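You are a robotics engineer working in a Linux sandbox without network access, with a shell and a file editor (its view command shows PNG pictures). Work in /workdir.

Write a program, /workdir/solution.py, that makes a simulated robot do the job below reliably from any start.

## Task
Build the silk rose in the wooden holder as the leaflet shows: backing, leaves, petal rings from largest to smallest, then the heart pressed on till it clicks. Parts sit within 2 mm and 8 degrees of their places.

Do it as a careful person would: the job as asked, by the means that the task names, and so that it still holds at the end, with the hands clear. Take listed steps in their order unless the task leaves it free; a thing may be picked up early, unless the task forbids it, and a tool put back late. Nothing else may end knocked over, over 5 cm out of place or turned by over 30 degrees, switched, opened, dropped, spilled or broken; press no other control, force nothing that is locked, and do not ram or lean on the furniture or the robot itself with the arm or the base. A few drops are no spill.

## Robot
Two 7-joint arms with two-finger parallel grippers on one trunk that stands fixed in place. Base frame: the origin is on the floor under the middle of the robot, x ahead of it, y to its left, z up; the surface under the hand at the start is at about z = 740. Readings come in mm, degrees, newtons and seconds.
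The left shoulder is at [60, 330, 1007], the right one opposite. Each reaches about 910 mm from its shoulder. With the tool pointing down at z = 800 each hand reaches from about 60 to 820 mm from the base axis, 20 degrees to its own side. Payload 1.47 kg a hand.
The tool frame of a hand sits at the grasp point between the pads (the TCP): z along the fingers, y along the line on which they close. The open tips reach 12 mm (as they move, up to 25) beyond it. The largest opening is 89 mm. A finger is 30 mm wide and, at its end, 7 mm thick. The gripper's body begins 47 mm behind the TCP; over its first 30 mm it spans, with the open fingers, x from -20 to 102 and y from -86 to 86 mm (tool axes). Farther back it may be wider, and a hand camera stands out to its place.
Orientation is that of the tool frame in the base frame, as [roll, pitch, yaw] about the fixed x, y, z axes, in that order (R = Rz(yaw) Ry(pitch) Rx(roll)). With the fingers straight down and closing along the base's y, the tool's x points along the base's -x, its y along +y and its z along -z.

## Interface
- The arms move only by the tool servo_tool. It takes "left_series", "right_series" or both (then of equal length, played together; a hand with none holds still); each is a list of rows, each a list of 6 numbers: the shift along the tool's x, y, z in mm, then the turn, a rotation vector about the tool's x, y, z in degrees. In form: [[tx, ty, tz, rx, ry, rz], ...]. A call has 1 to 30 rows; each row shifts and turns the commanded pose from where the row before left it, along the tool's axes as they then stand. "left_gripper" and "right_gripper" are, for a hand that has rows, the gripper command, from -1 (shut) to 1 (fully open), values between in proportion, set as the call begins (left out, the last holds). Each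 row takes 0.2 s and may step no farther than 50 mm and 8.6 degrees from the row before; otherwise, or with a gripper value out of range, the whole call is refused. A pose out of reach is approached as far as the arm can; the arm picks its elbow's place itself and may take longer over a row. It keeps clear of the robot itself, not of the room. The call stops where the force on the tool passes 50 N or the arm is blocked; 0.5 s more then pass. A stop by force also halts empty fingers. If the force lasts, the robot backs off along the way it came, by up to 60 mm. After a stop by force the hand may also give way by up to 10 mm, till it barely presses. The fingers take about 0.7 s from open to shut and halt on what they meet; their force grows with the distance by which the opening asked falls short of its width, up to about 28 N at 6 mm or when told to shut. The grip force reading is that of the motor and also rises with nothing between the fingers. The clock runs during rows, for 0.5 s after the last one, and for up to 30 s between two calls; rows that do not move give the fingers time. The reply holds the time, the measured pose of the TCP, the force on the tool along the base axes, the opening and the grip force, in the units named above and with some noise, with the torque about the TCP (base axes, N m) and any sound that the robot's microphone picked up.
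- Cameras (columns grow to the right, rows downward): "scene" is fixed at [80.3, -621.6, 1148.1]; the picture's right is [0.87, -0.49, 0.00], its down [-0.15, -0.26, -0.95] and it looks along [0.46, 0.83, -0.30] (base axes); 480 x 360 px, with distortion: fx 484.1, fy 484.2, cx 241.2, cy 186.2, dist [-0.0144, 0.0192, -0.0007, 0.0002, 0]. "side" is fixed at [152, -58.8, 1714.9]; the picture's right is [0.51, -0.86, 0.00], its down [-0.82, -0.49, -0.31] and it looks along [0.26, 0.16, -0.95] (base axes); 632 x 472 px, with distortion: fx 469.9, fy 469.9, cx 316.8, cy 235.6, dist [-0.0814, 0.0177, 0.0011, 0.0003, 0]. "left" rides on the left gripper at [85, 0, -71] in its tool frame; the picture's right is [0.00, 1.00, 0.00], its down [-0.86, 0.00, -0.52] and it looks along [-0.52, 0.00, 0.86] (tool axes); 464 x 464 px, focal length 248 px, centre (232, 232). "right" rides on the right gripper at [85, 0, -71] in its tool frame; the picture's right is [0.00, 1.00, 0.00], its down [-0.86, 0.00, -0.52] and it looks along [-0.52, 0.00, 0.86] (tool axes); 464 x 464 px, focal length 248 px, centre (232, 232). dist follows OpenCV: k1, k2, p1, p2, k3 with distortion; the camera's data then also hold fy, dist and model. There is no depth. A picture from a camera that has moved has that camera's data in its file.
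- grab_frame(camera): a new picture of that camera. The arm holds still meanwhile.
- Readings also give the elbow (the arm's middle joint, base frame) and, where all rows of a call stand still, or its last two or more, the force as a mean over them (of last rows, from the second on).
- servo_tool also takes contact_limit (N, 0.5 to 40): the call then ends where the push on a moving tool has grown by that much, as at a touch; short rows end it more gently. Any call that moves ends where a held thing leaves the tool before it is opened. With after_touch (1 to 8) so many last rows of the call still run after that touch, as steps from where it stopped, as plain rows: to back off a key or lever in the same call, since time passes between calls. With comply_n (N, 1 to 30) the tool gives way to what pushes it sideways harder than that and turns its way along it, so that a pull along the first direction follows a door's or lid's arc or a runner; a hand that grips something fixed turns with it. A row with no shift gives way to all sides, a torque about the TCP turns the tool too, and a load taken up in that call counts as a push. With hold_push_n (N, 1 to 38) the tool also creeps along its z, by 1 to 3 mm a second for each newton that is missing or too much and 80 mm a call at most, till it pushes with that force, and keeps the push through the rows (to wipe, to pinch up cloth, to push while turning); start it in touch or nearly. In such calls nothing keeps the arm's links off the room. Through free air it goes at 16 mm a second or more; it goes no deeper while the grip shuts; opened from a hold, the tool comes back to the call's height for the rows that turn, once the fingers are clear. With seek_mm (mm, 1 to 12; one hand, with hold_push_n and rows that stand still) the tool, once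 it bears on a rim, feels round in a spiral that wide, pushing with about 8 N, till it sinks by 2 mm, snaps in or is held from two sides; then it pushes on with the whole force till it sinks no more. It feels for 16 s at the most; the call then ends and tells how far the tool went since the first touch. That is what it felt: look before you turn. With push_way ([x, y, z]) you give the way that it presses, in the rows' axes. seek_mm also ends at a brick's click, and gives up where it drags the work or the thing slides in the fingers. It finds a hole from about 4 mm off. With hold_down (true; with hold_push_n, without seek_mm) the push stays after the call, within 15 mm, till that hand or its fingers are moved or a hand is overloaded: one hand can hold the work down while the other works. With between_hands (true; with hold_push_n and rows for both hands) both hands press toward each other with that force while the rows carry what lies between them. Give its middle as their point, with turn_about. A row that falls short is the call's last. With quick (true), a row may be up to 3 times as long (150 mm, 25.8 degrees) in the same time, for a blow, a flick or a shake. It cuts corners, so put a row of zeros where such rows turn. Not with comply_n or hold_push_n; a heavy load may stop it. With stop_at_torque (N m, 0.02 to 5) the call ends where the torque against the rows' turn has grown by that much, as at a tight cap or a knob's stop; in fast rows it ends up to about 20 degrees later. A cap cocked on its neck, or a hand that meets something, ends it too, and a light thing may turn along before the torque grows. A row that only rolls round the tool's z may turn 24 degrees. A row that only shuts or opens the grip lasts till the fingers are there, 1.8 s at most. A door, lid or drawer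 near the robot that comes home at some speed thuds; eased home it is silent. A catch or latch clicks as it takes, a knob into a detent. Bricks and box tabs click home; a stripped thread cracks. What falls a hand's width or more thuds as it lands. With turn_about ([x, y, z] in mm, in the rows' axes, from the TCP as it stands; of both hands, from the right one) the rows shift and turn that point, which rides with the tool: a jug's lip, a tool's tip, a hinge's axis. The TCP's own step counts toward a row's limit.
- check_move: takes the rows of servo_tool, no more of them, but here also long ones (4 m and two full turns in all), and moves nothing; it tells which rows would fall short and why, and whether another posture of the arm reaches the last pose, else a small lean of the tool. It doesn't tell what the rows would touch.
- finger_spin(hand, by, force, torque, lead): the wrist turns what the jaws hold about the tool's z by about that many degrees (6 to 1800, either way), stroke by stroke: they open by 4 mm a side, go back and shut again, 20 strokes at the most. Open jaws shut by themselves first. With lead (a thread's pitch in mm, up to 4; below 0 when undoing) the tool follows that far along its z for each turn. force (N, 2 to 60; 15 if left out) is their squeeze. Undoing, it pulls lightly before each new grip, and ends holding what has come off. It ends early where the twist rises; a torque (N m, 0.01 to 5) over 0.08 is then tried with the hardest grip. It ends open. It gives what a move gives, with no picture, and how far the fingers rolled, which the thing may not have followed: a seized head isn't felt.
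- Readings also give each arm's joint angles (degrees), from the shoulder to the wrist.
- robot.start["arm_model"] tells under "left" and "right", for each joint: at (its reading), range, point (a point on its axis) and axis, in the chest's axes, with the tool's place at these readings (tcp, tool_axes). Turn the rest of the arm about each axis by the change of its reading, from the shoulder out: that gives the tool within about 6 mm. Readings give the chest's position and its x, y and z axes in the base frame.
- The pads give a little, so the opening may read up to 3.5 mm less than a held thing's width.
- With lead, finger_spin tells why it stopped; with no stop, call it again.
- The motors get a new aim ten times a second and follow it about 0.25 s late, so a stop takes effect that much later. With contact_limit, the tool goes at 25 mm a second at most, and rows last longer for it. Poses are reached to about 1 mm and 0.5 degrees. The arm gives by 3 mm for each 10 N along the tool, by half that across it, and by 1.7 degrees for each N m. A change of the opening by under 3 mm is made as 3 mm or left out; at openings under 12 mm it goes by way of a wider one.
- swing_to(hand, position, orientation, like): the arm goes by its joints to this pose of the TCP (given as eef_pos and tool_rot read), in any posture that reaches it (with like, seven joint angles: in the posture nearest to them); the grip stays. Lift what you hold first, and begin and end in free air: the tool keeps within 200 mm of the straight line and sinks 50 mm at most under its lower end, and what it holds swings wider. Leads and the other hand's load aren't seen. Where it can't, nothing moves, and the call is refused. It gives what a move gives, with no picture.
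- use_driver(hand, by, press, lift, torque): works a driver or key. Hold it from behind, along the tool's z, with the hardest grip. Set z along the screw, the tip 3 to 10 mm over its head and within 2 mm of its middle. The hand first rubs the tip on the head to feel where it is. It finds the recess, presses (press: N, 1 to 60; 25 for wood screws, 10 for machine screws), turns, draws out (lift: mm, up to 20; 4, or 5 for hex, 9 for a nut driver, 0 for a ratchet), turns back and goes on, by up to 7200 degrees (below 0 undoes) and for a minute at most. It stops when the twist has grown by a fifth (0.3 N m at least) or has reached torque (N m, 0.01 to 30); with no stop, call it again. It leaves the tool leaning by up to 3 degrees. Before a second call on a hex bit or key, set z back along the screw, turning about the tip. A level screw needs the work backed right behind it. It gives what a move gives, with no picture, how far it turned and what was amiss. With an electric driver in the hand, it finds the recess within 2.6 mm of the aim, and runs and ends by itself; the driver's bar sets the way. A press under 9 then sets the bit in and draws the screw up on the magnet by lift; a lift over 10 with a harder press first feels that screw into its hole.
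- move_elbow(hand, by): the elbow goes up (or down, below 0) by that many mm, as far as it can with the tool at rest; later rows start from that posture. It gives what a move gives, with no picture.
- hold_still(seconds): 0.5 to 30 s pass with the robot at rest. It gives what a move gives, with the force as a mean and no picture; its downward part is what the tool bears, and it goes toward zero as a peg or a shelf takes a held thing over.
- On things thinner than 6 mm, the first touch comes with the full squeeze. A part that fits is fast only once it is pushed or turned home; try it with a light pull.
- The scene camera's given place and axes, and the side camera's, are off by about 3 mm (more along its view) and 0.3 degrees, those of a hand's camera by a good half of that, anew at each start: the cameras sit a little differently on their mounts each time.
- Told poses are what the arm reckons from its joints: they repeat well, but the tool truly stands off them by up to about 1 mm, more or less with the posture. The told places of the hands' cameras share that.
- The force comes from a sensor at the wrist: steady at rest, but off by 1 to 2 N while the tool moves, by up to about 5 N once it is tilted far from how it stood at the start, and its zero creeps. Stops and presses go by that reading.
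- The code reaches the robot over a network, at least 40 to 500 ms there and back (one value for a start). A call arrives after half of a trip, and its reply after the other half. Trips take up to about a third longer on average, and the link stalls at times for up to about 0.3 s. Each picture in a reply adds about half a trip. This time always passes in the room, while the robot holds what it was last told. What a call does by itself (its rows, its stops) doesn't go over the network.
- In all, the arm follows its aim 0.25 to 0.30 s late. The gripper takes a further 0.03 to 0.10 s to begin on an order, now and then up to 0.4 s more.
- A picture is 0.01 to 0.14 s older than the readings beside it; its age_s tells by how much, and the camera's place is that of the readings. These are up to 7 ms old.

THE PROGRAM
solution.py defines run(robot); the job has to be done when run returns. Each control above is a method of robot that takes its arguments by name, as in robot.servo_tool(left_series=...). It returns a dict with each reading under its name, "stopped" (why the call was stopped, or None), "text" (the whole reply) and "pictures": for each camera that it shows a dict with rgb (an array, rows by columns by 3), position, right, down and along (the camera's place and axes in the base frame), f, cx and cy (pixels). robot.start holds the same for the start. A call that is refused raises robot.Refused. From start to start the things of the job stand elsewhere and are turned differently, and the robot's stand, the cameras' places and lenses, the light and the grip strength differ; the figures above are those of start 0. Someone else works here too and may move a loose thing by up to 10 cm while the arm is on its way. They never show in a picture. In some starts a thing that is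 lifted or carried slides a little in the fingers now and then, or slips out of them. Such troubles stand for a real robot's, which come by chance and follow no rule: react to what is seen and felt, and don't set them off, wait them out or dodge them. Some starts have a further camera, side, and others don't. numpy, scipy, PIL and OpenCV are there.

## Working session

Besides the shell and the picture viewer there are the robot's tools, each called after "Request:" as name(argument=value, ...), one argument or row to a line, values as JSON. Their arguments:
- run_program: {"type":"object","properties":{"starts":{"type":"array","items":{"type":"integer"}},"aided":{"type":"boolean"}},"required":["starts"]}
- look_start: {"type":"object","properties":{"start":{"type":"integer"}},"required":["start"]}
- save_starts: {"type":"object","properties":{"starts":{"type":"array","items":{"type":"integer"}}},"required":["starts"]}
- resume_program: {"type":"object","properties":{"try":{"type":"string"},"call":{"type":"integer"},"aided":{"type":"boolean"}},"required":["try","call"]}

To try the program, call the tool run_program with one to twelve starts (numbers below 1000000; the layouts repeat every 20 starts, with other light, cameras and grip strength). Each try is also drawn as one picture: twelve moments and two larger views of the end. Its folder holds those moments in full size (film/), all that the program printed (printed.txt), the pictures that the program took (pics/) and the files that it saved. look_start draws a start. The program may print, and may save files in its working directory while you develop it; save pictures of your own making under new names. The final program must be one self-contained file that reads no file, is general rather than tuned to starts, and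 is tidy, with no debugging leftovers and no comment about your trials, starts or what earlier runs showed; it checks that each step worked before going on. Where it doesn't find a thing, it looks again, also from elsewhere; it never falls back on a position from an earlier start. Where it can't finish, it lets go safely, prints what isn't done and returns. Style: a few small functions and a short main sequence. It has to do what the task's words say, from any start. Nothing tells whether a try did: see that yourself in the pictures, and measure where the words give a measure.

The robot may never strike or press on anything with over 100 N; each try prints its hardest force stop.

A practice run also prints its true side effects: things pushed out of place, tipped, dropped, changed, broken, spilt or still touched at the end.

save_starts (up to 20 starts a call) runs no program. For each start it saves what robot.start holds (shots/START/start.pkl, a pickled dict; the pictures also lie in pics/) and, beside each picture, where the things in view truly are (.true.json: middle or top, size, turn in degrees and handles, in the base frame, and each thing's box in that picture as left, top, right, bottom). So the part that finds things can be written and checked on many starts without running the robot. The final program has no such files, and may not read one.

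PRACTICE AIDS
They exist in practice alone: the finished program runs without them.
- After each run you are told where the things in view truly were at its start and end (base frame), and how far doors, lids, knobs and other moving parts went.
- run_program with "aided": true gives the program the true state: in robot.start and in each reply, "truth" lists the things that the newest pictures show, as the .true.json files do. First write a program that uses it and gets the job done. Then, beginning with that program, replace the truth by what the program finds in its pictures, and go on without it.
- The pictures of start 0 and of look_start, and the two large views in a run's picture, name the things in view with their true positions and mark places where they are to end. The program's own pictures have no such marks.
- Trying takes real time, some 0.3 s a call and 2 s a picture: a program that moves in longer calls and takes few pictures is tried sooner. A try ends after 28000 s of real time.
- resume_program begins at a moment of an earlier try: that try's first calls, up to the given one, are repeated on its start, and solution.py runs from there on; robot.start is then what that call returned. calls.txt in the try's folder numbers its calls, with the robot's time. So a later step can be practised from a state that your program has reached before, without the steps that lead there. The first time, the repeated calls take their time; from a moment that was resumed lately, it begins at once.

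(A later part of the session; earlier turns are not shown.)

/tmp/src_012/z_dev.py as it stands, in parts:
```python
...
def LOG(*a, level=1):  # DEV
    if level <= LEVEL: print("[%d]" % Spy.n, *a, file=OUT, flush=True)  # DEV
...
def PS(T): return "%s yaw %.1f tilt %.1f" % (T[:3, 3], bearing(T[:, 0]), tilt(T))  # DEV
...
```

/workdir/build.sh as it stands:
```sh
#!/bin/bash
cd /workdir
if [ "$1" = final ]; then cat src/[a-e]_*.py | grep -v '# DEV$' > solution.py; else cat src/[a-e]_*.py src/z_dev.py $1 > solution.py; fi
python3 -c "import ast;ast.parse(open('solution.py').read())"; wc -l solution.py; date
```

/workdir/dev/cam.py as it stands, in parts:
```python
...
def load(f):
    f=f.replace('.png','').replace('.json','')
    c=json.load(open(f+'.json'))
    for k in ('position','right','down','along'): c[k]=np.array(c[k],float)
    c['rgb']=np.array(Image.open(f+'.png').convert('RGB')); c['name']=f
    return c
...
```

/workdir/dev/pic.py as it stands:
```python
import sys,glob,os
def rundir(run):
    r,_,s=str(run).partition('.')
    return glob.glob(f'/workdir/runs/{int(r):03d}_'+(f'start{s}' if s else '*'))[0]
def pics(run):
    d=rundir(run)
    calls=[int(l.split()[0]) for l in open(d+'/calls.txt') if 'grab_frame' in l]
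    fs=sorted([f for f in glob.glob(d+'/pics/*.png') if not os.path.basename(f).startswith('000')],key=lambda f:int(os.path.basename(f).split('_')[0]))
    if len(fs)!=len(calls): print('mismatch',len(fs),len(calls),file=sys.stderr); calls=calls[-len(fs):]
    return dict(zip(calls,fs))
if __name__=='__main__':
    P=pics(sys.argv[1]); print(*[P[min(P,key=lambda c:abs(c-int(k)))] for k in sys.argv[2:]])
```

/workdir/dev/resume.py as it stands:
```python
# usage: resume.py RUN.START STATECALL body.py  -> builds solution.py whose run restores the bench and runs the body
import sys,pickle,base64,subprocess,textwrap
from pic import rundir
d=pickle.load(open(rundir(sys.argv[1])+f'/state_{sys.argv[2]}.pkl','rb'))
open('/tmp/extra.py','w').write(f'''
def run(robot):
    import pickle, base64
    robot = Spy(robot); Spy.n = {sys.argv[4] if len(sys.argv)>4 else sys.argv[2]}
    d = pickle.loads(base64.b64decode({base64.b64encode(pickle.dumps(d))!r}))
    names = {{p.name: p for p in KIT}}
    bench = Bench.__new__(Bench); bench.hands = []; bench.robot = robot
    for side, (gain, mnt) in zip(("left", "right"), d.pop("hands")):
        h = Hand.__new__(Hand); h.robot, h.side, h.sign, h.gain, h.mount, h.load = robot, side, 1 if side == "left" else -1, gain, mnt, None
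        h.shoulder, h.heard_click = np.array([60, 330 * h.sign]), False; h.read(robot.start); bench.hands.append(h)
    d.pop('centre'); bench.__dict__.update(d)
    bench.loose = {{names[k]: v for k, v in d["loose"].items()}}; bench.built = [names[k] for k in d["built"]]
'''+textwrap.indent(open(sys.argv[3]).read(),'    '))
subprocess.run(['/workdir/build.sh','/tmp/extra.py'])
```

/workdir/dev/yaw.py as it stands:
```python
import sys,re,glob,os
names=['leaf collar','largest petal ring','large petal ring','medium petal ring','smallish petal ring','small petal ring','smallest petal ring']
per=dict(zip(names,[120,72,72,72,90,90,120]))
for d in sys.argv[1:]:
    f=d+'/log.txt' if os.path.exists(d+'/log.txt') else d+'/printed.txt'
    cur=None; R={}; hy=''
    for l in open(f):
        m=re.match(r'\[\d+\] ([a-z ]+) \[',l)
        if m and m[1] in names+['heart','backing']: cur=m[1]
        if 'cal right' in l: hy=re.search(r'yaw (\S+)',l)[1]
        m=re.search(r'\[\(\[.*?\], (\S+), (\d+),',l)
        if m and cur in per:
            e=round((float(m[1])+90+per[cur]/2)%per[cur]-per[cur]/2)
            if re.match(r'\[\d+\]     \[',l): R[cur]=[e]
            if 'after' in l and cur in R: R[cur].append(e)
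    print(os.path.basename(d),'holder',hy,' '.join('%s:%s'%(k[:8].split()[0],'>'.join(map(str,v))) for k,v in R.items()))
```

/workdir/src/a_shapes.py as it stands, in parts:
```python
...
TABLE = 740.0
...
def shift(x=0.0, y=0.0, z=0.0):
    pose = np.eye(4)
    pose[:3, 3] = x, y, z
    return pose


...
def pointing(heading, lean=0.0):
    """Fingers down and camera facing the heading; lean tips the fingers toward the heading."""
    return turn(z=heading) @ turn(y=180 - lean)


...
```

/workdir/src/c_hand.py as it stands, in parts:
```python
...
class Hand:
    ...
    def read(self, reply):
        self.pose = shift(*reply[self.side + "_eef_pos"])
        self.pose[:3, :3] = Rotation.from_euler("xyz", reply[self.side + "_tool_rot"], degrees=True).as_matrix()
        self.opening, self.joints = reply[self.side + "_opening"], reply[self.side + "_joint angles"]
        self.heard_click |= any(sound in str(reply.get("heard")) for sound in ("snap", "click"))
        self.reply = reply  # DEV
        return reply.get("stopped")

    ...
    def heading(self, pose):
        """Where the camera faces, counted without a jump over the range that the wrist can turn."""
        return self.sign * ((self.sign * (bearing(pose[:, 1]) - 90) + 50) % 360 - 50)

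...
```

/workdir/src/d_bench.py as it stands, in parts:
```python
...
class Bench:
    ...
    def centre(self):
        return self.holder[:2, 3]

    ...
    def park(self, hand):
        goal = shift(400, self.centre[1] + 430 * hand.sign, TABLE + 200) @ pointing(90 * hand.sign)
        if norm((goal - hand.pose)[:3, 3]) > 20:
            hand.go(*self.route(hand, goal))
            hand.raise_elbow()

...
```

Request:
run_program(
  starts=[11,16,17,18,19,0,1,3,6,10],
  aided=true,
)

```text
start 11: the program ran to its end; ended at 599 s after 390 calls; force stops 0; side effects: none; picture: runs/016_start11/film.png
truly, at the start (base frame, mm): brooch backing middle [479.0, -98.0, 760.0], turned 151.0 degrees; leaf collar middle [414.0, 379.0, 747.0], turned -124.0 degrees; largest petal ring middle [518.0, -208.0, 750.0], turned 140.0 degrees; large petal ring middle [396.0, 28.0, 752.0], turned -95.0 degrees; medium petal ring middle [386.0, -210.0, 753.0], turned -70.0 degrees; smallish petal ring middle [367.0, 122.0, 754.0], turned -49.0 degrees; small petal ring middle [365.0, 226.0, 754.0], turned 0.0 degrees; smallest petal ring middle [555.0, 169.0, 753.0], turned -67.0 degrees; rose heart middle [566.0, 103.0, 750.0], turned -123.0 degrees; large yellow ribbon reel middle [762.0, -350.0, 753.0], turned -70.0 degrees; leaflet middle [713.0, 197.0, 873.0], turned -93.0 degrees
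truly, at the end (base frame, mm): brooch backing middle [517.0, 101.0, 785.0], turned 150.0 degrees; leaf collar middle [526.0, 114.0, 780.0], turned 147.0 degrees; largest petal ring middle [518.0, 101.0, 785.0], turned 123.0 degrees; large petal ring middle [517.0, 101.0, 791.0], turned -91.0 degrees; medium petal ring middle [518.0, 102.0, 795.0], turned -91.0 degrees; smallish petal ring middle [517.0, 102.0, 799.0], turned -91.0 degrees; small petal ring middle [518.0, 101.0, 802.0], turned 2.0 degrees; smallest petal ring middle [517.0, 100.0, 805.0], turned -88.0 degrees; rose heart middle [535.0, -11.0, 756.0], turned -136.0 degrees; leaflet middle [713.0, 197.0, 873.0], turned -93.0 degrees; large yellow ribbon reel middle [762.0, -350.0, 753.0], turned -70.0 degrees
clear_away: the left hand did not arrive: stopped in row 7 (left hand): the held thing left the tool; the commanded pose is now the measured one
mount: the left hand did not arrive: out of reach
mount: the left hand did not arrive: out of reach
mount: the left hand did not arrive: out of reach
mount: the left hand did not arrive: out of reach
mount: the left hand did not arrive: out of reach
mount: the left hand did not arrive: out of reach
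mount: the left hand did not arrive: out of reach
mount: the left hand did not arrive: out of reach
Not done: heart
free_hands: the left hand did not arrive: out of reach
free_hands: the left hand did not arrive: out of reach
free_hands: the left hand did not arrive: out of reach
free_hands: the left hand did not arrive: out of reach
free_hands: the left hand did not arrive: out of reach
free_hands: the left hand did not arrive: out of reach
free_hands: the left hand did not arrive: out of reach
free_hands: the left hand did not arrive: out of reach
Not done: taking the hands clear

start 16: the program ran to its end; ended at 619 s after 358 calls; force stops 0; side effects: none; picture: runs/016_start16/film.png
truly, at the start (base frame, mm): brooch backing middle [350.0, 224.0, 760.0], turned 158.0 degrees; leaf collar middle [390.0, 365.0, 747.0], turned -93.0 degrees; largest petal ring middle [365.0, 7.0, 750.0], turned 47.0 degrees; large petal ring middle [543.0, 445.0, 752.0], turned -93.0 degrees; medium petal ring middle [382.0, -224.0, 753.0], turned -32.0 degrees; smallish petal ring middle [517.0, 186.0, 754.0], turned -166.0 degrees; small petal ring middle [524.0, 98.0, 754.0], turned 79.0 degrees; smallest petal ring middle [382.0, -134.0, 753.0], turned 38.0 degrees; rose heart middle [406.0, 193.0, 750.0], turned 126.0 degrees; leaflet middle [667.0, 31.0, 873.0], turned -92.0 degrees
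truly, at the end (base frame, mm): brooch backing middle [466.0, 100.0, 785.0], turned 158.0 degrees; leaf collar middle [451.0, 101.0, 780.0], turned -92.0 degrees; largest petal ring middle [466.0, 99.0, 785.0], turned 53.0 degrees; large petal ring middle [465.0, 100.0, 791.0], turned -89.0 degrees; medium petal ring middle [466.0, 100.0, 795.0], turned -17.0 degrees; smallish petal ring middle [467.0, 100.0, 799.0], turned -178.0 degrees; small petal ring middle [466.0, 100.0, 802.0], turned 92.0 degrees; smallest petal ring middle [466.0, 100.0, 805.0], turned 34.0 degrees; rose heart middle [466.0, 100.0, 812.0], turned 43.0 degrees; brown stock box middle [712.0, 550.0, 769.0], turned -91.0 degrees; large yellow ribbon reel middle [712.0, -350.0, 753.0], turned -70.0 degrees

start 17: the program ran to its end; ended at 598 s after 363 calls; force stops 0; side effects: none; picture: runs/016_start17/film.png
truly, at the start (base frame, mm): brooch backing middle [300.0, 27.0, 760.0], turned 45.0 degrees; leaf collar middle [388.0, 306.0, 747.0], turned -61.0 degrees; largest petal ring middle [336.0, -147.0, 750.0], turned 24.0 degrees; large petal ring middle [294.0, 124.0, 752.0], turned -26.0 degrees; medium petal ring middle [478.0, 22.0, 753.0], turned 176.0 degrees; smallish petal ring middle [349.0, 438.0, 754.0], turned 151.0 degrees; small petal ring middle [488.0, 115.0, 754.0], turned -162.0 degrees; smallest petal ring middle [477.0, -71.0, 753.0], turned -15.0 degrees; rose heart middle [366.0, 22.0, 750.0], turned -32.0 degrees; leaflet middle [632.0, 81.0, 873.0], turned -89.0 degrees; large yellow ribbon reel middle [662.0, -350.0, 753.0], turned -70.0 degrees
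truly, at the end (base frame, mm): brooch backing middle [417.0, 100.0, 785.0], turned 38.0 degrees; leaf collar middle [402.0, 100.0, 780.0], turned -90.0 degrees; largest petal ring middle [417.0, 99.0, 785.0], turned 55.0 degrees; large petal ring middle [416.0, 100.0, 791.0], turned -88.0 degrees; medium petal ring middle [417.0, 100.0, 795.0], turned -160.0 degrees; smallish petal ring middle [416.0, 100.0, 799.0], turned -176.0 degrees; small petal ring middle [416.0, 100.0, 802.0], turned -178.0 degrees; smallest petal ring middle [417.0, 101.0, 805.0], turned 31.0 degrees; rose heart middle [417.0, 100.0, 812.0], turned -143.0 degrees; brown stock box middle [662.0, 550.0, 769.0], turned -91.0 degrees; large yellow ribbon reel middle [662.0, -350.0, 753.0], turned -70.0 degrees

start 18: the program ran to its end; ended at 487 s after 318 calls; force stops 0; side effects: none; picture: runs/016_start18/film.png
truly, at the start (base frame, mm): brooch backing middle [470.0, -153.0, 760.0], turned 24.0 degrees; leaf collar middle [360.0, 290.0, 747.0], turned 88.0 degrees; largest petal ring middle [462.0, -271.0, 750.0], turned 83.0 degrees; large petal ring middle [593.0, 270.0, 752.0], turned -121.0 degrees; medium petal ring middle [375.0, 151.0, 753.0], turned 41.0 degrees; smallish petal ring middle [495.0, 381.0, 754.0], turned 29.0 degrees; small petal ring middle [545.0, -63.0, 754.0], turned -163.0 degrees; smallest petal ring middle [319.0, -23.0, 753.0], turned -98.0 degrees; rose heart middle [471.0, -38.0, 750.0], turned 173.0 degrees; leaflet middle [695.0, -15.0, 873.0], turned -90.0 degrees
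truly, at the end (base frame, mm): brooch backing middle [466.0, 50.0, 785.0], turned 21.0 degrees; leaf collar middle [475.0, 38.0, 780.0], turned 31.0 degrees; largest petal ring middle [467.0, 49.0, 785.0], turned 52.0 degrees; large petal ring middle [466.0, 51.0, 791.0], turned -92.0 degrees; medium petal ring middle [466.0, 50.0, 795.0], turned 54.0 degrees; smallish petal ring middle [466.0, 50.0, 799.0], turned 1.0 degrees; small petal ring middle [467.0, 50.0, 802.0], turned -179.0 degrees; smallest petal ring middle [466.0, 50.0, 805.0], turned -77.0 degrees; rose heart middle [466.0, 50.0, 812.0], turned -77.0 degrees; brown stock box middle [712.0, 500.0, 769.0], turned -91.0 degrees

start 19: the program ran to its end; ended at 594 s after 341 calls; force stops 0; side effects: none; picture: runs/016_start19/film.png
truly, at the start (base frame, mm): brooch backing middle [255.0, -183.0, 760.0], turned 84.0 degrees; leaf collar middle [310.0, 222.0, 747.0], turned 65.0 degrees; largest petal ring middle [373.0, -357.0, 750.0], turned -170.0 degrees; large petal ring middle [470.0, 142.0, 752.0], turned -61.0 degrees; medium petal ring middle [494.0, -254.0, 753.0], turned -173.0 degrees; smallish petal ring middle [458.0, 357.0, 754.0], turned 145.0 degrees; small petal ring middle [325.0, -36.0, 754.0], turned 49.0 degrees; smallest petal ring middle [275.0, -113.0, 753.0], turned -154.0 degrees; rose heart middle [492.0, 42.0, 750.0], turned -92.0 degrees; leaflet middle [641.0, 0.0, 873.0], turned -90.0 degrees; large yellow ribbon reel middle [662.0, -450.0, 753.0], turned -70.0 degrees
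truly, at the end (base frame, mm): brooch backing middle [417.0, 0.0, 785.0], turned 82.0 degrees; leaf collar middle [425.0, -13.0, 780.0], turned 32.0 degrees; largest petal ring middle [417.0, 1.0, 785.0], turned -160.0 degrees; large petal ring middle [416.0, 0.0, 791.0], turned -90.0 degrees; medium petal ring middle [417.0, 0.0, 795.0], turned -165.0 degrees; smallish petal ring middle [417.0, 0.0, 799.0], turned 90.0 degrees; small petal ring middle [417.0, 0.0, 802.0], turned 90.0 degrees; smallest petal ring middle [417.0, 0.0, 805.0], turned -90.0 degrees; rose heart middle [417.0, 0.0, 812.0], turned -19.0 degrees; brown stock box middle [662.0, 450.0, 769.0], turned -91.0 degrees; large yellow ribbon reel middle [662.0, -450.0, 753.0], turned -70.0 degrees
clear_away: the heart has moved

start 0: the program ran to its end; ended at 629 s after 337 calls; force stops 0; side effects: none; picture: runs/016_start0/film.png
truly, at the start (base frame, mm): brooch backing middle [581.0, 116.0, 760.0], turned -103.0 degrees; leaf collar middle [398.0, 362.0, 747.0], turned 36.0 degrees; largest petal ring middle [517.0, -104.0, 750.0], turned -103.0 degrees; large petal ring middle [540.0, 285.0, 752.0], turned 175.0 degrees; medium petal ring middle [428.0, 69.0, 753.0], turned 155.0 degrees; smallish petal ring middle [578.0, 391.0, 754.0], turned 70.0 degrees; small petal ring middle [348.0, -31.0, 754.0], turned -145.0 degrees; smallest petal ring middle [414.0, -26.0, 753.0], turned -165.0 degrees; rose heart middle [580.0, 34.0, 750.0], turned 18.0 degrees; leaflet middle [736.0, 99.0, 873.0], turned -91.0 degrees
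truly, at the end (base frame, mm): brooch backing middle [517.0, 100.0, 785.0], turned -105.0 degrees; leaf collar middle [525.0, 87.0, 780.0], turned 31.0 degrees; largest petal ring middle [517.0, 101.0, 785.0], turned -91.0 degrees; large petal ring middle [517.0, 101.0, 791.0], turned -161.0 degrees; medium petal ring middle [518.0, 101.0, 795.0], turned -161.0 degrees; smallish petal ring middle [517.0, 100.0, 799.0], turned 97.0 degrees; small petal ring middle [517.0, 100.0, 802.0], turned -91.0 degrees; smallest petal ring middle [517.0, 101.0, 805.0], turned 152.0 degrees; rose heart middle [517.0, 100.0, 812.0], turned -143.0 degrees; brown stock box middle [762.0, 550.0, 769.0], turned -91.0 degrees

start 1: the program ran to its end; ended at 574 s after 350 calls; force stops 0; side effects: none; picture: runs/016_start1/film.png
truly, at the start (base frame, mm): brooch backing middle [599.0, 121.0, 760.0], turned 177.0 degrees; leaf collar middle [420.0, 317.0, 747.0], turned -77.0 degrees; largest petal ring middle [545.0, -334.0, 750.0], turned -51.0 degrees; large petal ring middle [415.0, 89.0, 752.0], turned 132.0 degrees; medium petal ring middle [428.0, -261.0, 753.0], turned 93.0 degrees; smallish petal ring middle [634.0, 311.0, 754.0], turned -115.0 degrees; small petal ring middle [584.0, -86.0, 754.0], turned 23.0 degrees; smallest petal ring middle [353.0, -75.0, 753.0], turned -53.0 degrees; rose heart middle [571.0, 60.0, 750.0], turned -151.0 degrees; leaflet middle [746.0, 10.0, 873.0], turned -89.0 degrees
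truly, at the end (base frame, mm): brooch backing middle [516.0, 0.0, 785.0], turned 166.0 degrees; leaf collar middle [502.0, -1.0, 780.0], turned -90.0 degrees; largest petal ring middle [516.0, -1.0, 785.0], turned -20.0 degrees; large petal ring middle [517.0, 0.0, 791.0], turned 128.0 degrees; medium petal ring middle [517.0, 0.0, 795.0], turned 128.0 degrees; smallish petal ring middle [517.0, 0.0, 799.0], turned -90.0 degrees; small petal ring middle [517.0, -1.0, 802.0], turned 0.0 degrees; smallest petal ring middle [516.0, -1.0, 805.0], turned -90.0 degrees; rose heart middle [522.0, 111.0, 756.0], turned 35.0 degrees; brown stock box middle [762.0, 450.0, 769.0], turned -91.0 degrees; large yellow ribbon reel middle [762.0, -450.0, 753.0], turned -70.0 degrees
mount: the leaf collar has moved
mount: the left hand did not arrive: stopped in row 1 (left hand): the held thing left the tool; the commanded pose is now the measured one
mount: the left hand did not arrive: out of reach
mount: the left hand did not arrive: out of reach
mount: the left hand did not arrive: out of reach
mount: the left hand did not arrive: out of reach
mount: the left hand did not arrive: out of reach
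mount: the left hand did not arrive: out of reach
mount: the left hand did not arrive: out of reach
mount: the left hand did not arrive: out of reach
Not done: heart
free_hands: the left hand did not arrive: out of reach
free_hands: the left hand did not arrive: out of reach
free_hands: the left hand did not arrive: out of reach
free_hands: the left hand did not arrive: out of reach
free_hands: the left hand did not arrive: out of reach
free_hands: the left hand did not arrive: out of reach
free_hands: the left hand did not arrive: out of reach
free_hands: the left hand did not arrive: out of reach
Not done: taking the hands clear

start 3: the program ran to its end; ended at 625 s after 379 calls; force stops 0; side effects: none; picture: runs/016_start3/film.png
truly, at the start (base frame, mm): brooch backing middle [398.0, 341.0, 760.0], turned -104.0 degrees; leaf collar middle [291.0, 359.0, 747.0], turned 167.0 degrees; largest petal ring middle [322.0, -286.0, 750.0], turned 177.0 degrees; large petal ring middle [435.0, 259.0, 752.0], turned 1.0 degrees; medium petal ring middle [346.0, 114.0, 753.0], turned 12.0 degrees; smallish petal ring middle [444.0, 108.0, 754.0], turned 17.0 degrees; small petal ring middle [469.0, 3.0, 754.0], turned 174.0 degrees; smallest petal ring middle [310.0, 24.0, 753.0], turned 25.0 degrees; rose heart middle [458.0, -56.0, 750.0], turned 26.0 degrees; leaflet middle [628.0, 58.0, 873.0], turned -94.0 degrees; brown stock box middle [662.0, 500.0, 769.0], turned -91.0 degrees; large yellow ribbon reel middle [662.0, -400.0, 753.0], turned -70.0 degrees
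truly, at the end (base frame, mm): brooch backing middle [417.0, 50.0, 785.0], turned -106.0 degrees; leaf collar middle [423.0, 63.0, 780.0], turned 152.0 degrees; largest petal ring middle [417.0, 50.0, 785.0], turned -160.0 degrees; large petal ring middle [416.0, 49.0, 791.0], turned -15.0 degrees; medium petal ring middle [416.0, 49.0, 795.0], turned 57.0 degrees; smallish petal ring middle [416.0, 49.0, 799.0], turned 3.0 degrees; small petal ring middle [417.0, 49.0, 802.0], turned -177.0 degrees; smallest petal ring middle [417.0, 49.0, 805.0], turned 31.0 degrees; rose heart middle [417.0, 50.0, 812.0], turned -72.0 degrees; brown stock box middle [662.0, 500.0, 769.0], turned -91.0 degrees; large yellow ribbon reel middle [662.0, -400.0, 753.0], turned -70.0 degrees

start 6: the program ran to its end; ended at 516 s after 331 calls; force stops 0; side effects: none; picture: runs/016_start6/film.png
truly, at the start (base frame, mm): brooch backing middle [447.0, -30.0, 760.0], turned -133.0 degrees; leaf collar middle [290.0, 302.0, 747.0], turned -25.0 degrees; largest petal ring middle [432.0, -137.0, 750.0], turned 138.0 degrees; large petal ring middle [389.0, 154.0, 752.0], turned -16.0 degrees; medium petal ring middle [283.0, 70.0, 753.0], turned 88.0 degrees; smallish petal ring middle [460.0, 288.0, 754.0], turned -145.0 degrees; small petal ring middle [501.0, 173.0, 754.0], turned 76.0 degrees; smallest petal ring middle [260.0, 162.0, 753.0], turned -86.0 degrees; rose heart middle [364.0, 3.0, 750.0], turned 157.0 degrees; leaflet middle [641.0, 96.0, 873.0], turned -90.0 degrees; large yellow ribbon reel middle [662.0, -350.0, 753.0], turned -70.0 degrees
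truly, at the end (base frame, mm): brooch backing middle [417.0, 101.0, 785.0], turned -157.0 degrees; leaf collar middle [402.0, 101.0, 780.0], turned -89.0 degrees; largest petal ring middle [418.0, 101.0, 785.0], turned 122.0 degrees; large petal ring middle [417.0, 101.0, 791.0], turned -20.0 degrees; medium petal ring middle [417.0, 100.0, 795.0], turned 125.0 degrees; smallish petal ring middle [418.0, 101.0, 799.0], turned 179.0 degrees; small petal ring middle [418.0, 101.0, 802.0], turned 179.0 degrees; smallest petal ring middle [417.0, 100.0, 805.0], turned -93.0 degrees; rose heart middle [417.0, 101.0, 812.0], turned -114.0 degrees; brown stock box middle [662.0, 550.0, 769.0], turned -91.0 degrees; large yellow ribbon reel middle [662.0, -350.0, 753.0], turned -70.0 degrees

start 10: the program ran to its end; ended at 815 s after 382 calls; force stops 0; side effects: none; picture: runs/016_start10/film.png
truly, at the start (base frame, mm): brooch backing middle [275.0, 276.0, 760.0], turned 20.0 degrees; leaf collar middle [381.0, 157.0, 747.0], turned -93.0 degrees; largest petal ring middle [388.0, -289.0, 750.0], turned -5.0 degrees; large petal ring middle [332.0, -27.0, 752.0], turned 146.0 degrees; medium petal ring middle [305.0, -165.0, 753.0], turned -50.0 degrees; smallish petal ring middle [522.0, 253.0, 754.0], turned 138.0 degrees; small petal ring middle [467.0, -127.0, 754.0], turned -72.0 degrees; smallest petal ring middle [464.0, -201.0, 753.0], turned 15.0 degrees; rose heart middle [454.0, -11.0, 750.0], turned -167.0 degrees; leaflet middle [649.0, -60.0, 873.0], turned -90.0 degrees
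truly, at the end (base frame, mm): brooch backing middle [417.0, -50.0, 785.0], turned 49.0 degrees; leaf collar middle [403.0, -51.0, 780.0], turned -86.0 degrees; largest petal ring middle [417.0, -51.0, 785.0], turned -14.0 degrees; large petal ring middle [418.0, -50.0, 791.0], turned 129.0 degrees; medium petal ring middle [417.0, -50.0, 795.0], turned -13.0 degrees; smallish petal ring middle [417.0, -51.0, 799.0], turned 95.0 degrees; small petal ring middle [417.0, -50.0, 802.0], turned -87.0 degrees; smallest petal ring middle [418.0, -51.0, 805.0], turned 31.0 degrees; rose heart middle [417.0, -50.0, 812.0], turned -28.0 degrees; brown stock box middle [662.0, 400.0, 769.0], turned -91.0 degrees; large yellow ribbon reel middle [662.0, -500.0, 753.0], turned -70.0 degrees
mount: the right hand did not arrive: stopped in row 21 (right hand): the held thing left the tool; the commanded pose is now the measured one
```

```bash
cd /workdir; for s in 11 1; do echo == $s; grep -n "" runs/016_start$s/log.txt | sed -n '/smallest petal ring \[/,$p' | tail -48 | head -26 | cut -c1-240; done; cd dev; python3 yaw.py ../runs/016*; grep -h -A1 "turn back" ../runs/016*/log.txt | cut -c1-200
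```

```text
== 11
89:[321]   grip left head 123 room 45 width 32.4 32.0
90:[324]   laid [536.6 229.7 740.6] yaw 132.5 tilt 0.4 head 120 room 25 -1.7
91:[330] smallest petal ring [537.2 228.4 740.3] yaw 16.5 tilt 0.2 0.78 moved 1 [([538.0, 229.0, 753.0], -91.0, 0, [740.0, 767.0])]
92:[336]   grip left head 106 room 20 width 31.5 31.6
93:[339]   held [-0.6 -1.   0.3] yaw -2.2 tilt 0.8 0.80 31.6 [489.  179.2 831.9] yaw 15.8 tilt 1.4 [([489.0, 181.0, 844.0], -89.0, 1, [831.0, 858.0])]
94:[339]   post area 56
95:[339]   aim [ 0.5 -0.2]
96:[349]   lowered [ 0.1 -0.8  6.6] entry 13.5 [-0.4, -0.6, 0.2]
97:[350]     [([517.0, 101.0, 810.0], -87.0, 1, [797.0, 824.0])]
98:[356]     after [([517.0, 100.0, 805.0], -88.0, 0, [791.0, 818.0])]
99:[356]   post area 48
100:[356]   rim 0.284 5
101:[360] heart [544.6   2.6 748.8] yaw -72.2 tilt 90.0 0.89 moved 0 [([537.0, -10.0, 750.0], -55.0, 92, [738.0, 762.0])]
102:[366]   grip left head 57 room 35 width 17.7 20.0
103:[371]   laid [536.4 -10.3 741. ] yaw 50.3 tilt 0.2 head 230 room 34 1.0
104:[375] short [ 264.8 -450.4  240.8] [-65.9 -23.9 126.6] [400.  530.1 940. ] 90.0 [62.1, 40.7, -8.3, 88.4, -48.6, 76.7, 128.2]
105:[375] RETRY mount the left hand did not arrive: out of reach
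106:[376] short [ 264.9 -450.4  240.8] [-65.9 -23.9 126.6] [400.  530.1 940. ] 90.0 [62.1, 40.7, -8.3, 88.5, -48.6, 76.7, 128.2]
107:[376] RETRY mount the left hand did not arrive: out of reach
108:[377] short [ 264.8 -450.4  240.8] [-65.9 -23.9 126.6] [400.  530.1 940. ] 90.0 [62.1, 40.7, -8.3, 88.5, -48.6, 76.7, 128.2]
109:[377] RETRY mount the left hand did not arrive: out of reach
110:[378] short [ 264.8 -450.4  240.8] [-65.9 -23.9 126.6] [400.  530.1 940. ] 90.0 [62.1, 40.7, -8.3, 88.5, -48.6, 76.7, 128.2]
111:[378] RETRY mount the left hand did not arrive: out of reach
112:[379] short [ 264.8 -450.4  240.8] [-65.9 -23.9 126.6] [400.  530.1 940. ] 90.0 [62.1, 40.7, -8.3, 88.5, -48.6, 76.7, 128.2]
113:[379] RETRY mount the left hand did not arrive: out of reach
114:[380] short [ 264.8 -450.4  240.8] [-65.9 -23.9 126.6] [400.  530.1 940. ] 90.0 [62.1, 40.7, -8.3, 88.5, -48.6, 76.7, 128.2]
== 1
88:[286]   grip right head -91 room 48 width 31.5 31.6
89:[289]   held [ 1.3 -0.3 -0.1] yaw -4.0 tilt 1.1 0.79 31.6 [461.7 -62.9 831.9] yaw 12.9 tilt 1.4 [([459.0, -64.0, 845.0], -95.0, 0, [831.0, 858.0])]
90:[289]   post area 70
91:[289]   aim [0.9 0.4]
92:[292]   lowered [-0.1 -0.5  6.4] entry 13.5 [0.2, 0.2, 0.7]
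93:[293]     [([516.0, -1.0, 810.0], -90.0, 2, [796.0, 824.0])]
94:[299]     after [([516.0, -1.0, 805.0], -90.0, 0, [791.0, 818.0])]
95:[299]   post area 62
96:[299]   rim 0.264 3
97:[304] heart [534.  113.9 748.9] yaw 75.7 tilt 90.1 0.90 moved 1 [([519.0, 107.0, 750.0], -74.0, 92, [738.0, 763.0])]
98:[310]   grip left head 117 room 10 width 30.5 31.9
99:[313]   laid [548.9  97.6 749.1] yaw 7.1 tilt 90.2 head 40 room 15 0.6
100:[319] heart [550.8  96.  748.5] yaw 27.4 tilt 90.0 0.89 moved 3 [([539.0, 109.0, 750.0], -149.0, 92, [737.0, 763.0])]
101:[325]   grip left head 129 room 30 width 17.7 19.5
102:[331]   laid [520.1 109.7 739.4] yaw -130.5 tilt 0.4 head 230 room 23 -0.7
103:[335] short [-17.8   9.4   9.7] [ 40.8 -18.1 167. ] [520.1 109.8 875. ] 30.000000000000014 [-4.9, 73.0, 62.2, 42.5, 151.5, -89.7, -126.8]
104:[335] RETRY mount the left hand did not arrive: out of reach
105:[336] short [-112.1  -30.    -9. ] [ 7.4  7.1 39. ] [400.  429.6 940. ] 90.0 [-48.0, 63.9, 92.4, 104.1, 121.1, -94.6, -175.2]
106:[336] RETRY mount the left hand did not arrive: out of reach
107:[337] short [-110.4  -29.2   -9.6] [ 7.   6.9 38.3] [400.  429.6 940. ] 90.0 [-48.7, 63.7, 92.8, 105.0, 121.0, -94.2, -175.6]
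108:[337] RETRY mount the left hand did not arrive: out of reach
109:[338] short [-108.8  -29.1   -9.9] [ 7.   6.9 37.7] [400.  429.6 940. ] 90.0 [-49.1, 64.5, 93.7, 105.8, 120.4, -94.8, -175.5]
110:[338] RETRY mount the left hand did not arrive: out of reach
111:[339] short [-106.7  -28.2  -10.7] [ 6.6  6.6 37.3] [400.  429.6 940. ] 90.0 [-50.0, 64.4, 94.1, 106.6, 120.3, -94.4, -175.8]
112:[339] RETRY mount the left hand did not arrive: out of reach
113:[340] short [-106.1  -28.3  -10.3] [ 6.2  7.  36.8] [400.  429.6 940. ] 90.0 [-50.1, 64.2, 94.2, 107.2, 120.0, -94.4, -175.9]
016_start0 holder 0.0 leaf:-1>-1 largest:-1>-1 large:0>1 medium:0>0 smallish:4>7 small:0>0 smallest:2>2
016_start1 holder -1.0 leaf:-1>-1 largest:-3>-2 large:0>0 medium:-1>0 smallish:2>0 small:0>0 smallest:0>0
016_start10 holder 0.5 leaf:0>0 largest:0>1 large:0>0 medium:1>2 smallish:4>3 small:3>2 smallest:0>1
016_start11 holder 0.0 leaf:0>0 largest:-1>-1 large:0>1 medium:2>2 smallish:3>-1 small:3>3 smallest:3>2
016_start16 holder 1.0 leaf:1>1 largest:1>1 large:1>1 medium:1>2 smallish:0>2 small:3>2 smallest:3>2
016_start17 holder 0.5 leaf:1>1 largest:0>0 large:1>1 medium:1>1 smallish:-1>1 small:2>2 smallest:0>0
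016_start18 holder -0.5 leaf:0>0 largest:-1>-1 large:0>-2 medium:0>0 smallish:0>1 small:2>1 smallest:1>15
016_start19 holder -1.0 leaf:-1>-1 largest:-2>-1 large:-1>-1 medium:-1>-2 smallish:3>6>-1 small:1>0 smallest:0>-1
016_start3 holder 1.0 leaf:1>1 largest:0>1 large:1>1 medium:1>2 smallish:0>1 small:3>2 smallest:0>-1
016_start6 holder -1.5 leaf:0>0 largest:-4>-3 large:-2>-2 medium:-2>-1 smallish:-2>0 small:-1>0 smallest:1>-2
[231]   turn back 7 54.2 62.2 [-0.2  0.3 -0.4] [-0.2, 0.1, -0.4]
[232]   turn back 54.4 [-0.1  0.4  0. ] [-0.1, 0.0, -0.5] 16.1
[238]     after [([417.0, -1.0, 799.0], 89.0, 0, [785.0, 813.0])]
```

View /workdir/runs/016_start11/film.png

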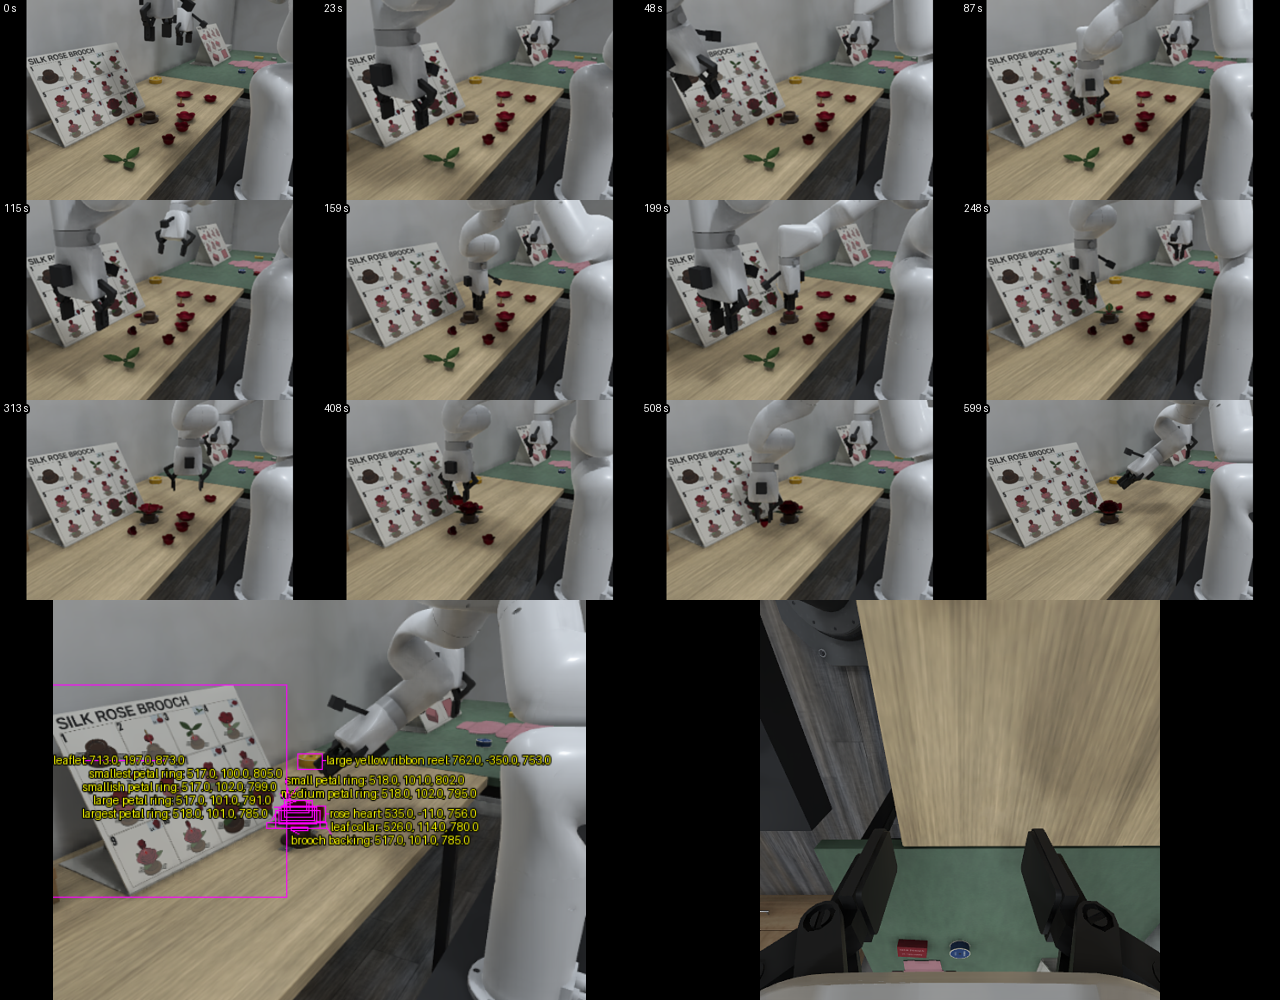

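```bash
cd /workdir/dev && ls ../runs/016_start11/*.pkl ../runs/016_start1/*.pkl ../runs/016_start18/*.pkl | tr '\n' ' '; python3 - <<'EOF'
import pickle
s=pickle.load(open('/workdir/shots/0/start.pkl','rb'))
for k in ('left','right'):
    m=s['arm_model'][k]
    print(k,[j['range'] for j in m['joints']] if 'joints' in m else m)
EOF
grep -n -A12 "smallest petal ring \[" ../runs/016_start18/log.txt | cut -c1-200
cat > /tmp/body.py <<'EOF'
hand = bench.hands[0]
LOG(hand.joints, PS(hand.pose), hand.heading(hand.pose))
try: bench.park(hand)
except Retry as e: LOG(e, hand.reply["text"])
LOG(hand.joints, PS(hand.pose), hand.heading(hand.pose))
LOG("right", bench.hands[1].joints)
goal = shift(400, bench.centre[1] + 430 * hand.sign, TABLE + 200) @ pointing(90 * hand.sign)
try:
    r = robot.swing_to(hand="left", position=goal[:3, 3].tolist(), orientation=Rotation.from_matrix(goal[:3, :3]).as_euler("xyz", degrees=True).tolist(), like=[30, -10, 0, 125, 0, 60, -60])
    hand.read(r); LOG(r["text"])
except robot.Refused as e: LOG("refused", e)
EOF
python3 resume.py 16.11 356 /tmp/body.py 373
```

```text
../runs/016_start1/state_0.pkl ../runs/016_start1/state_10.pkl ../runs/016_start1/state_149.pkl ../runs/016_start1/state_174.pkl ../runs/016_start1/state_199.pkl ../runs/016_start1/state_20.pkl ../runs/016_start1/state_224.pkl ../runs/016_start1/state_250.pkl ../runs/016_start1/state_276.pkl ../runs/016_start1/state_299.pkl ../runs/016_start1/state_31.pkl ../runs/016_start1/state_342.pkl ../runs/016_start1/state_50.pkl ../runs/016_start1/state_79.pkl ../runs/016_start11/state_0.pkl ../runs/016_start11/state_10.pkl ../runs/016_start11/state_116.pkl ../runs/016_start11/state_148.pkl ../runs/016_start11/state_188.pkl ../runs/016_start11/state_20.pkl ../runs/016_start11/state_213.pkl ../runs/016_start11/state_244.pkl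 ../runs/016_start11/state_268.pkl ../runs/016_start11/state_295.pkl ../runs/016_start11/state_356.pkl ../runs/016_start11/state_36.pkl ../runs/016_start11/state_382.pkl ../runs/016_start11/state_68.pkl ../runs/016_start11/state_85.pkl ../runs/016_start18/state_0.pkl ../runs/016_start18/state_10.pkl ../runs/016_start18/state_107.pkl ../runs/016_start18/state_136.pkl ../runs/016_start18/state_163.pkl ../runs/016_start18/state_187.pkl ../runs/016_start18/state_20.pkl ../runs/016_start18/state_219.pkl ../runs/016_start18/state_248.pkl ../runs/016_start18/state_272.pkl ../runs/016_start18/state_31.pkl ../runs/016_start18/state_317.pkl ../runs/016_start18/state_46.pkl ../runs/016_start18/state_76.pkl left {'at': [74.87, -31.61, -55.38, 124.29, -26.29, 76.45, -149.65], 'range': [[-175.0, 175.0], [-116.0, 118.0], [-175.0, 175.0], [-3.0, 181.0], [-175.0, 175.0], [-95.0, 178.0], [-175.0, 175.0]], 'point': [[60.0, 330.0, 0.0], [60.0, 330.0, 0.0], [19.9, 478.3, 249.5], [68.3, 465.0, 265.2], [386.6, 317.4, 252.6], [386.6, 317.4, 252.6], [452.1, 278.7, 155.7]], 'axis': [[0.0, 0.0, -1.0], [0.9653, 0.261, 0.0], [0.1368, -0.506, -0.8516], [0.3656, 0.8248, -0.4314], [-0.8377, 0.4936, 0.2337], [0.5074, 0.8617, -0.0009], [0.0, 0.0011, 1.0]], 'slides': [False, False, False, False, False, False, False], 'tcp': [452.1, 278.5, 5.9], 'tool_axes': [[-1.0, 0.0025, 0.0], [0.0025, 1.0, -0.0011], [0.0, -0.0011, -1.0]]}
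right {'at': [85.16, -23.24, -49.98, 113.88, -17.78, 81.78, -139.88], 'range': [[-175.0, 175.0], [-116.0, 118.0], [-175.0, 175.0], [-3.0, 181.0], [-175.0, 175.0], [-95.0, 178.0], [-175.0, 175.0]], 'point': [[60.0, -330.0, 0.0], [60.0, -330.0, 0.0], [50.2, -445.2, 269.2], [92.9, -417.7, 282.5], [375.3, -210.4, 307.7], [375.3, -210.4, 307.7], [433.6, -161.3, 210.9]], 'axis': [[0.0, 0.0, 1.0], [-0.9964, 0.0844, 0.0], [-0.0333, -0.3932, 0.9189], [-0.5814, 0.7555, 0.3022], [0.7569, 0.6384, -0.14], [-0.6448, 0.7644, -0.0002], [0.0025, 0.0019, -1.0]], 'slides': [False, False, False, False, False, False, False], 'tcp': [434.0, -161.0, 61.1], 'tool_axes': [[-1.0, -0.0004, -0.0025], [-0.0004, 1.0, 0.0019], [0.0025, 0.0019, -1.0]]}
80:[252] smallest petal ring [319.7 -22.8 740.8] yaw 9.7 tilt 0.2 0.84 moved 2 [([319.0, -23.0, 753.0], -98.0, 0, [740.0, 767.0])]
81-[258]   grip right head -80 room 35 width 31.5 31.6
82-[261]   held [ 0.6  0.5 -0.4] yaw -1.8 tilt 0.3 0.82 31.6 [492.6 -30.7 831.8] yaw 15.8 tilt 0.5 [([492.0, -32.0, 844.0], -91.0, 0, [831.0, 858.0])]
83-[261]   post area 52
84-[261]   aim [0.6 0.4]
85-[265]   lowered [-0.3  0.5  6. ] entry 13.5 [0.3, 0.2, 0.8]
86-[266]     [([468.0, 50.0, 809.0], -89.0, 1, [796.0, 823.0])]
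87-[272]     after [([467.0, 49.0, 805.0], -75.0, 0, [791.0, 818.0])]
88-[272]   post area 50
89-[272]   rim 0.281 16
90-[276] heart [482.2 -66.  748.9] yaw -62.1 tilt 90.1 0.89 moved 1 [([466.0, -63.0, 750.0], -110.0, 92, [738.0, 763.0])]
91-[282]   grip right head -190 room 11 width 17.7 19.6
92-[285]   laid [467.  -60.3 739.9] yaw 130.3 tilt 0.2 head -230 room 26 -0.1
1053 solution.py
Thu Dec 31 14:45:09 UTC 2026
```

Request:
resume_program(
  try="016_start11",
  call=373,
  aided=true,
)

```text
start 11: the program ran to its end; ended at 592 s after 3 calls; force stops 0; side effects: none; picture: runs/017_start11/film.png
truly, at the start (base frame, mm): brooch backing middle [479.0, -98.0, 760.0], turned 151.0 degrees; leaf collar middle [414.0, 379.0, 747.0], turned -124.0 degrees; largest petal ring middle [518.0, -208.0, 750.0], turned 140.0 degrees; large petal ring middle [396.0, 28.0, 752.0], turned -95.0 degrees; medium petal ring middle [386.0, -210.0, 753.0], turned -70.0 degrees; smallish petal ring middle [367.0, 122.0, 754.0], turned -49.0 degrees; small petal ring middle [365.0, 226.0, 754.0], turned 0.0 degrees; smallest petal ring middle [555.0, 169.0, 753.0], turned -67.0 degrees; rose heart middle [566.0, 103.0, 750.0], turned -123.0 degrees; large yellow ribbon reel middle [762.0, -350.0, 753.0], turned -70.0 degrees; leaflet middle [713.0, 197.0, 873.0], turned -93.0 degrees
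truly, at the end (base frame, mm): brooch backing middle [517.0, 101.0, 785.0], turned 150.0 degrees; leaf collar middle [526.0, 114.0, 780.0], turned 147.0 degrees; largest petal ring middle [518.0, 101.0, 785.0], turned 123.0 degrees; large petal ring middle [517.0, 101.0, 791.0], turned -91.0 degrees; medium petal ring middle [518.0, 102.0, 795.0], turned -91.0 degrees; smallish petal ring middle [517.0, 102.0, 799.0], turned -91.0 degrees; small petal ring middle [518.0, 101.0, 802.0], turned 2.0 degrees; smallest petal ring middle [517.0, 100.0, 805.0], turned -88.0 degrees; rose heart middle [535.0, -11.0, 756.0], turned -136.0 degrees; brown stock box middle [762.0, 550.0, 769.0], turned -91.0 degrees; large yellow ribbon reel middle [762.0, -350.0, 753.0], turned -70.0 degrees
```

```bash
cd /workdir && cat runs/017_start11/log.txt | cut -c1-400
```

```text
[373] [61.6, 47.2, -8.1, 87.7, -49.1, 72.8, 132.5] [521.4 -26.6 799.4] yaw 50.1 tilt 125.1 230.18181499920945
[375] short [ 264.6 -450.9  241. ] [-65.9 -23.9 126.6] [400.  530.1 940. ] 90.0 [62.1, 40.7, -8.3, 88.4, -48.6, 76.8, 128.2]
[375] the left hand did not arrive: out of reach time: 586.9
left_eef_pos: [521.9, -27.0, 861.5]
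left_tool_rot: [180.0, -55.0, 50.1]
left_force: [0.6, -1.0, -2.4]
left_mean force: [0.64, -0.95, -2.37]
left_torque: [0.32, -0.12, 0.12]
left_opening: 29.6
left_finger_force: 0.1
left_joint angles: [62.1, 40.7, -8.3, 88.4, -48.6, 76.8, 128.2]
left_elbow: [175.0, 130.0, 1195.1]
right_eef_pos: [400.1, -329.8, 939.7]
right_tool_rot: [-179.8, -0.3, 89.8]
right_force: [0.2, -0.1, -0.7]
right_mean force: [0.07, -0.08, -0.73]
right_torque: [0.01, 0.02, 0.0]
right_opening: 71.2
right_finger_force: 0.0
right_joint angles: [11.7, -23.9, -11.0, 144.4, -4.8, 59.4, -85.7]
right_elbow: [-8.2, -354.1, 1296.1]
left joints allow a turn about the tool's z of: [20.0, 0.0]
chest position: [0.1, 0.0, 1007.0]
chest axes: [[1.0, 0.0, 0.0], [0.0, 1.0, 0.0], [0.0, 0.0, 1.0]]
[375] [62.1, 40.7, -8.3, 88.4, -48.6, 76.8, 128.2] [521.9 -27.  861.5] yaw 50.1 tilt 125.0 230.10000000000002
[375] right [11.7, -23.9, -11.0, 144.4, -4.8, 59.4, -85.7]
[376] time: 592.3
left_eef_pos: [400.2, 529.5, 940.0]
left_tool_rot: [179.9, 0.0, -90.1]
left_force: [-0.2, -0.1, 0.0]
left_torque: [-0.01, -0.02, 0.01]
left_opening: 29.6
left_finger_force: 0.1
left_joint angles: [19.4, -18.5, -46.6, 134.4, -15.6, 59.6, -107.7]
left_elbow: [17.0, 386.1, 1296.1]
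right_eef_pos: [400.2, -329.8, 939.7]
right_tool_rot: [-179.8, -0.3, 89.8]
right_force: [0.1, -0.2, -0.7]
right_torque: [0.03, 0.01, 0.0]
right_opening: 71.2
right_finger_force: 0.1
right_joint angles: [11.7, -23.9, -11.0, 144.4, -4.8, 59.4, -85.7]
right_elbow: [-8.2, -354.1, 1296.1]
chest position: [0.2, 0.0, 1007.0]
chest axes: [[1.0, 0.0, -0.0001], [0.0, 1.0, 0.0], [0.0001, 0.0, 1.0]]
```

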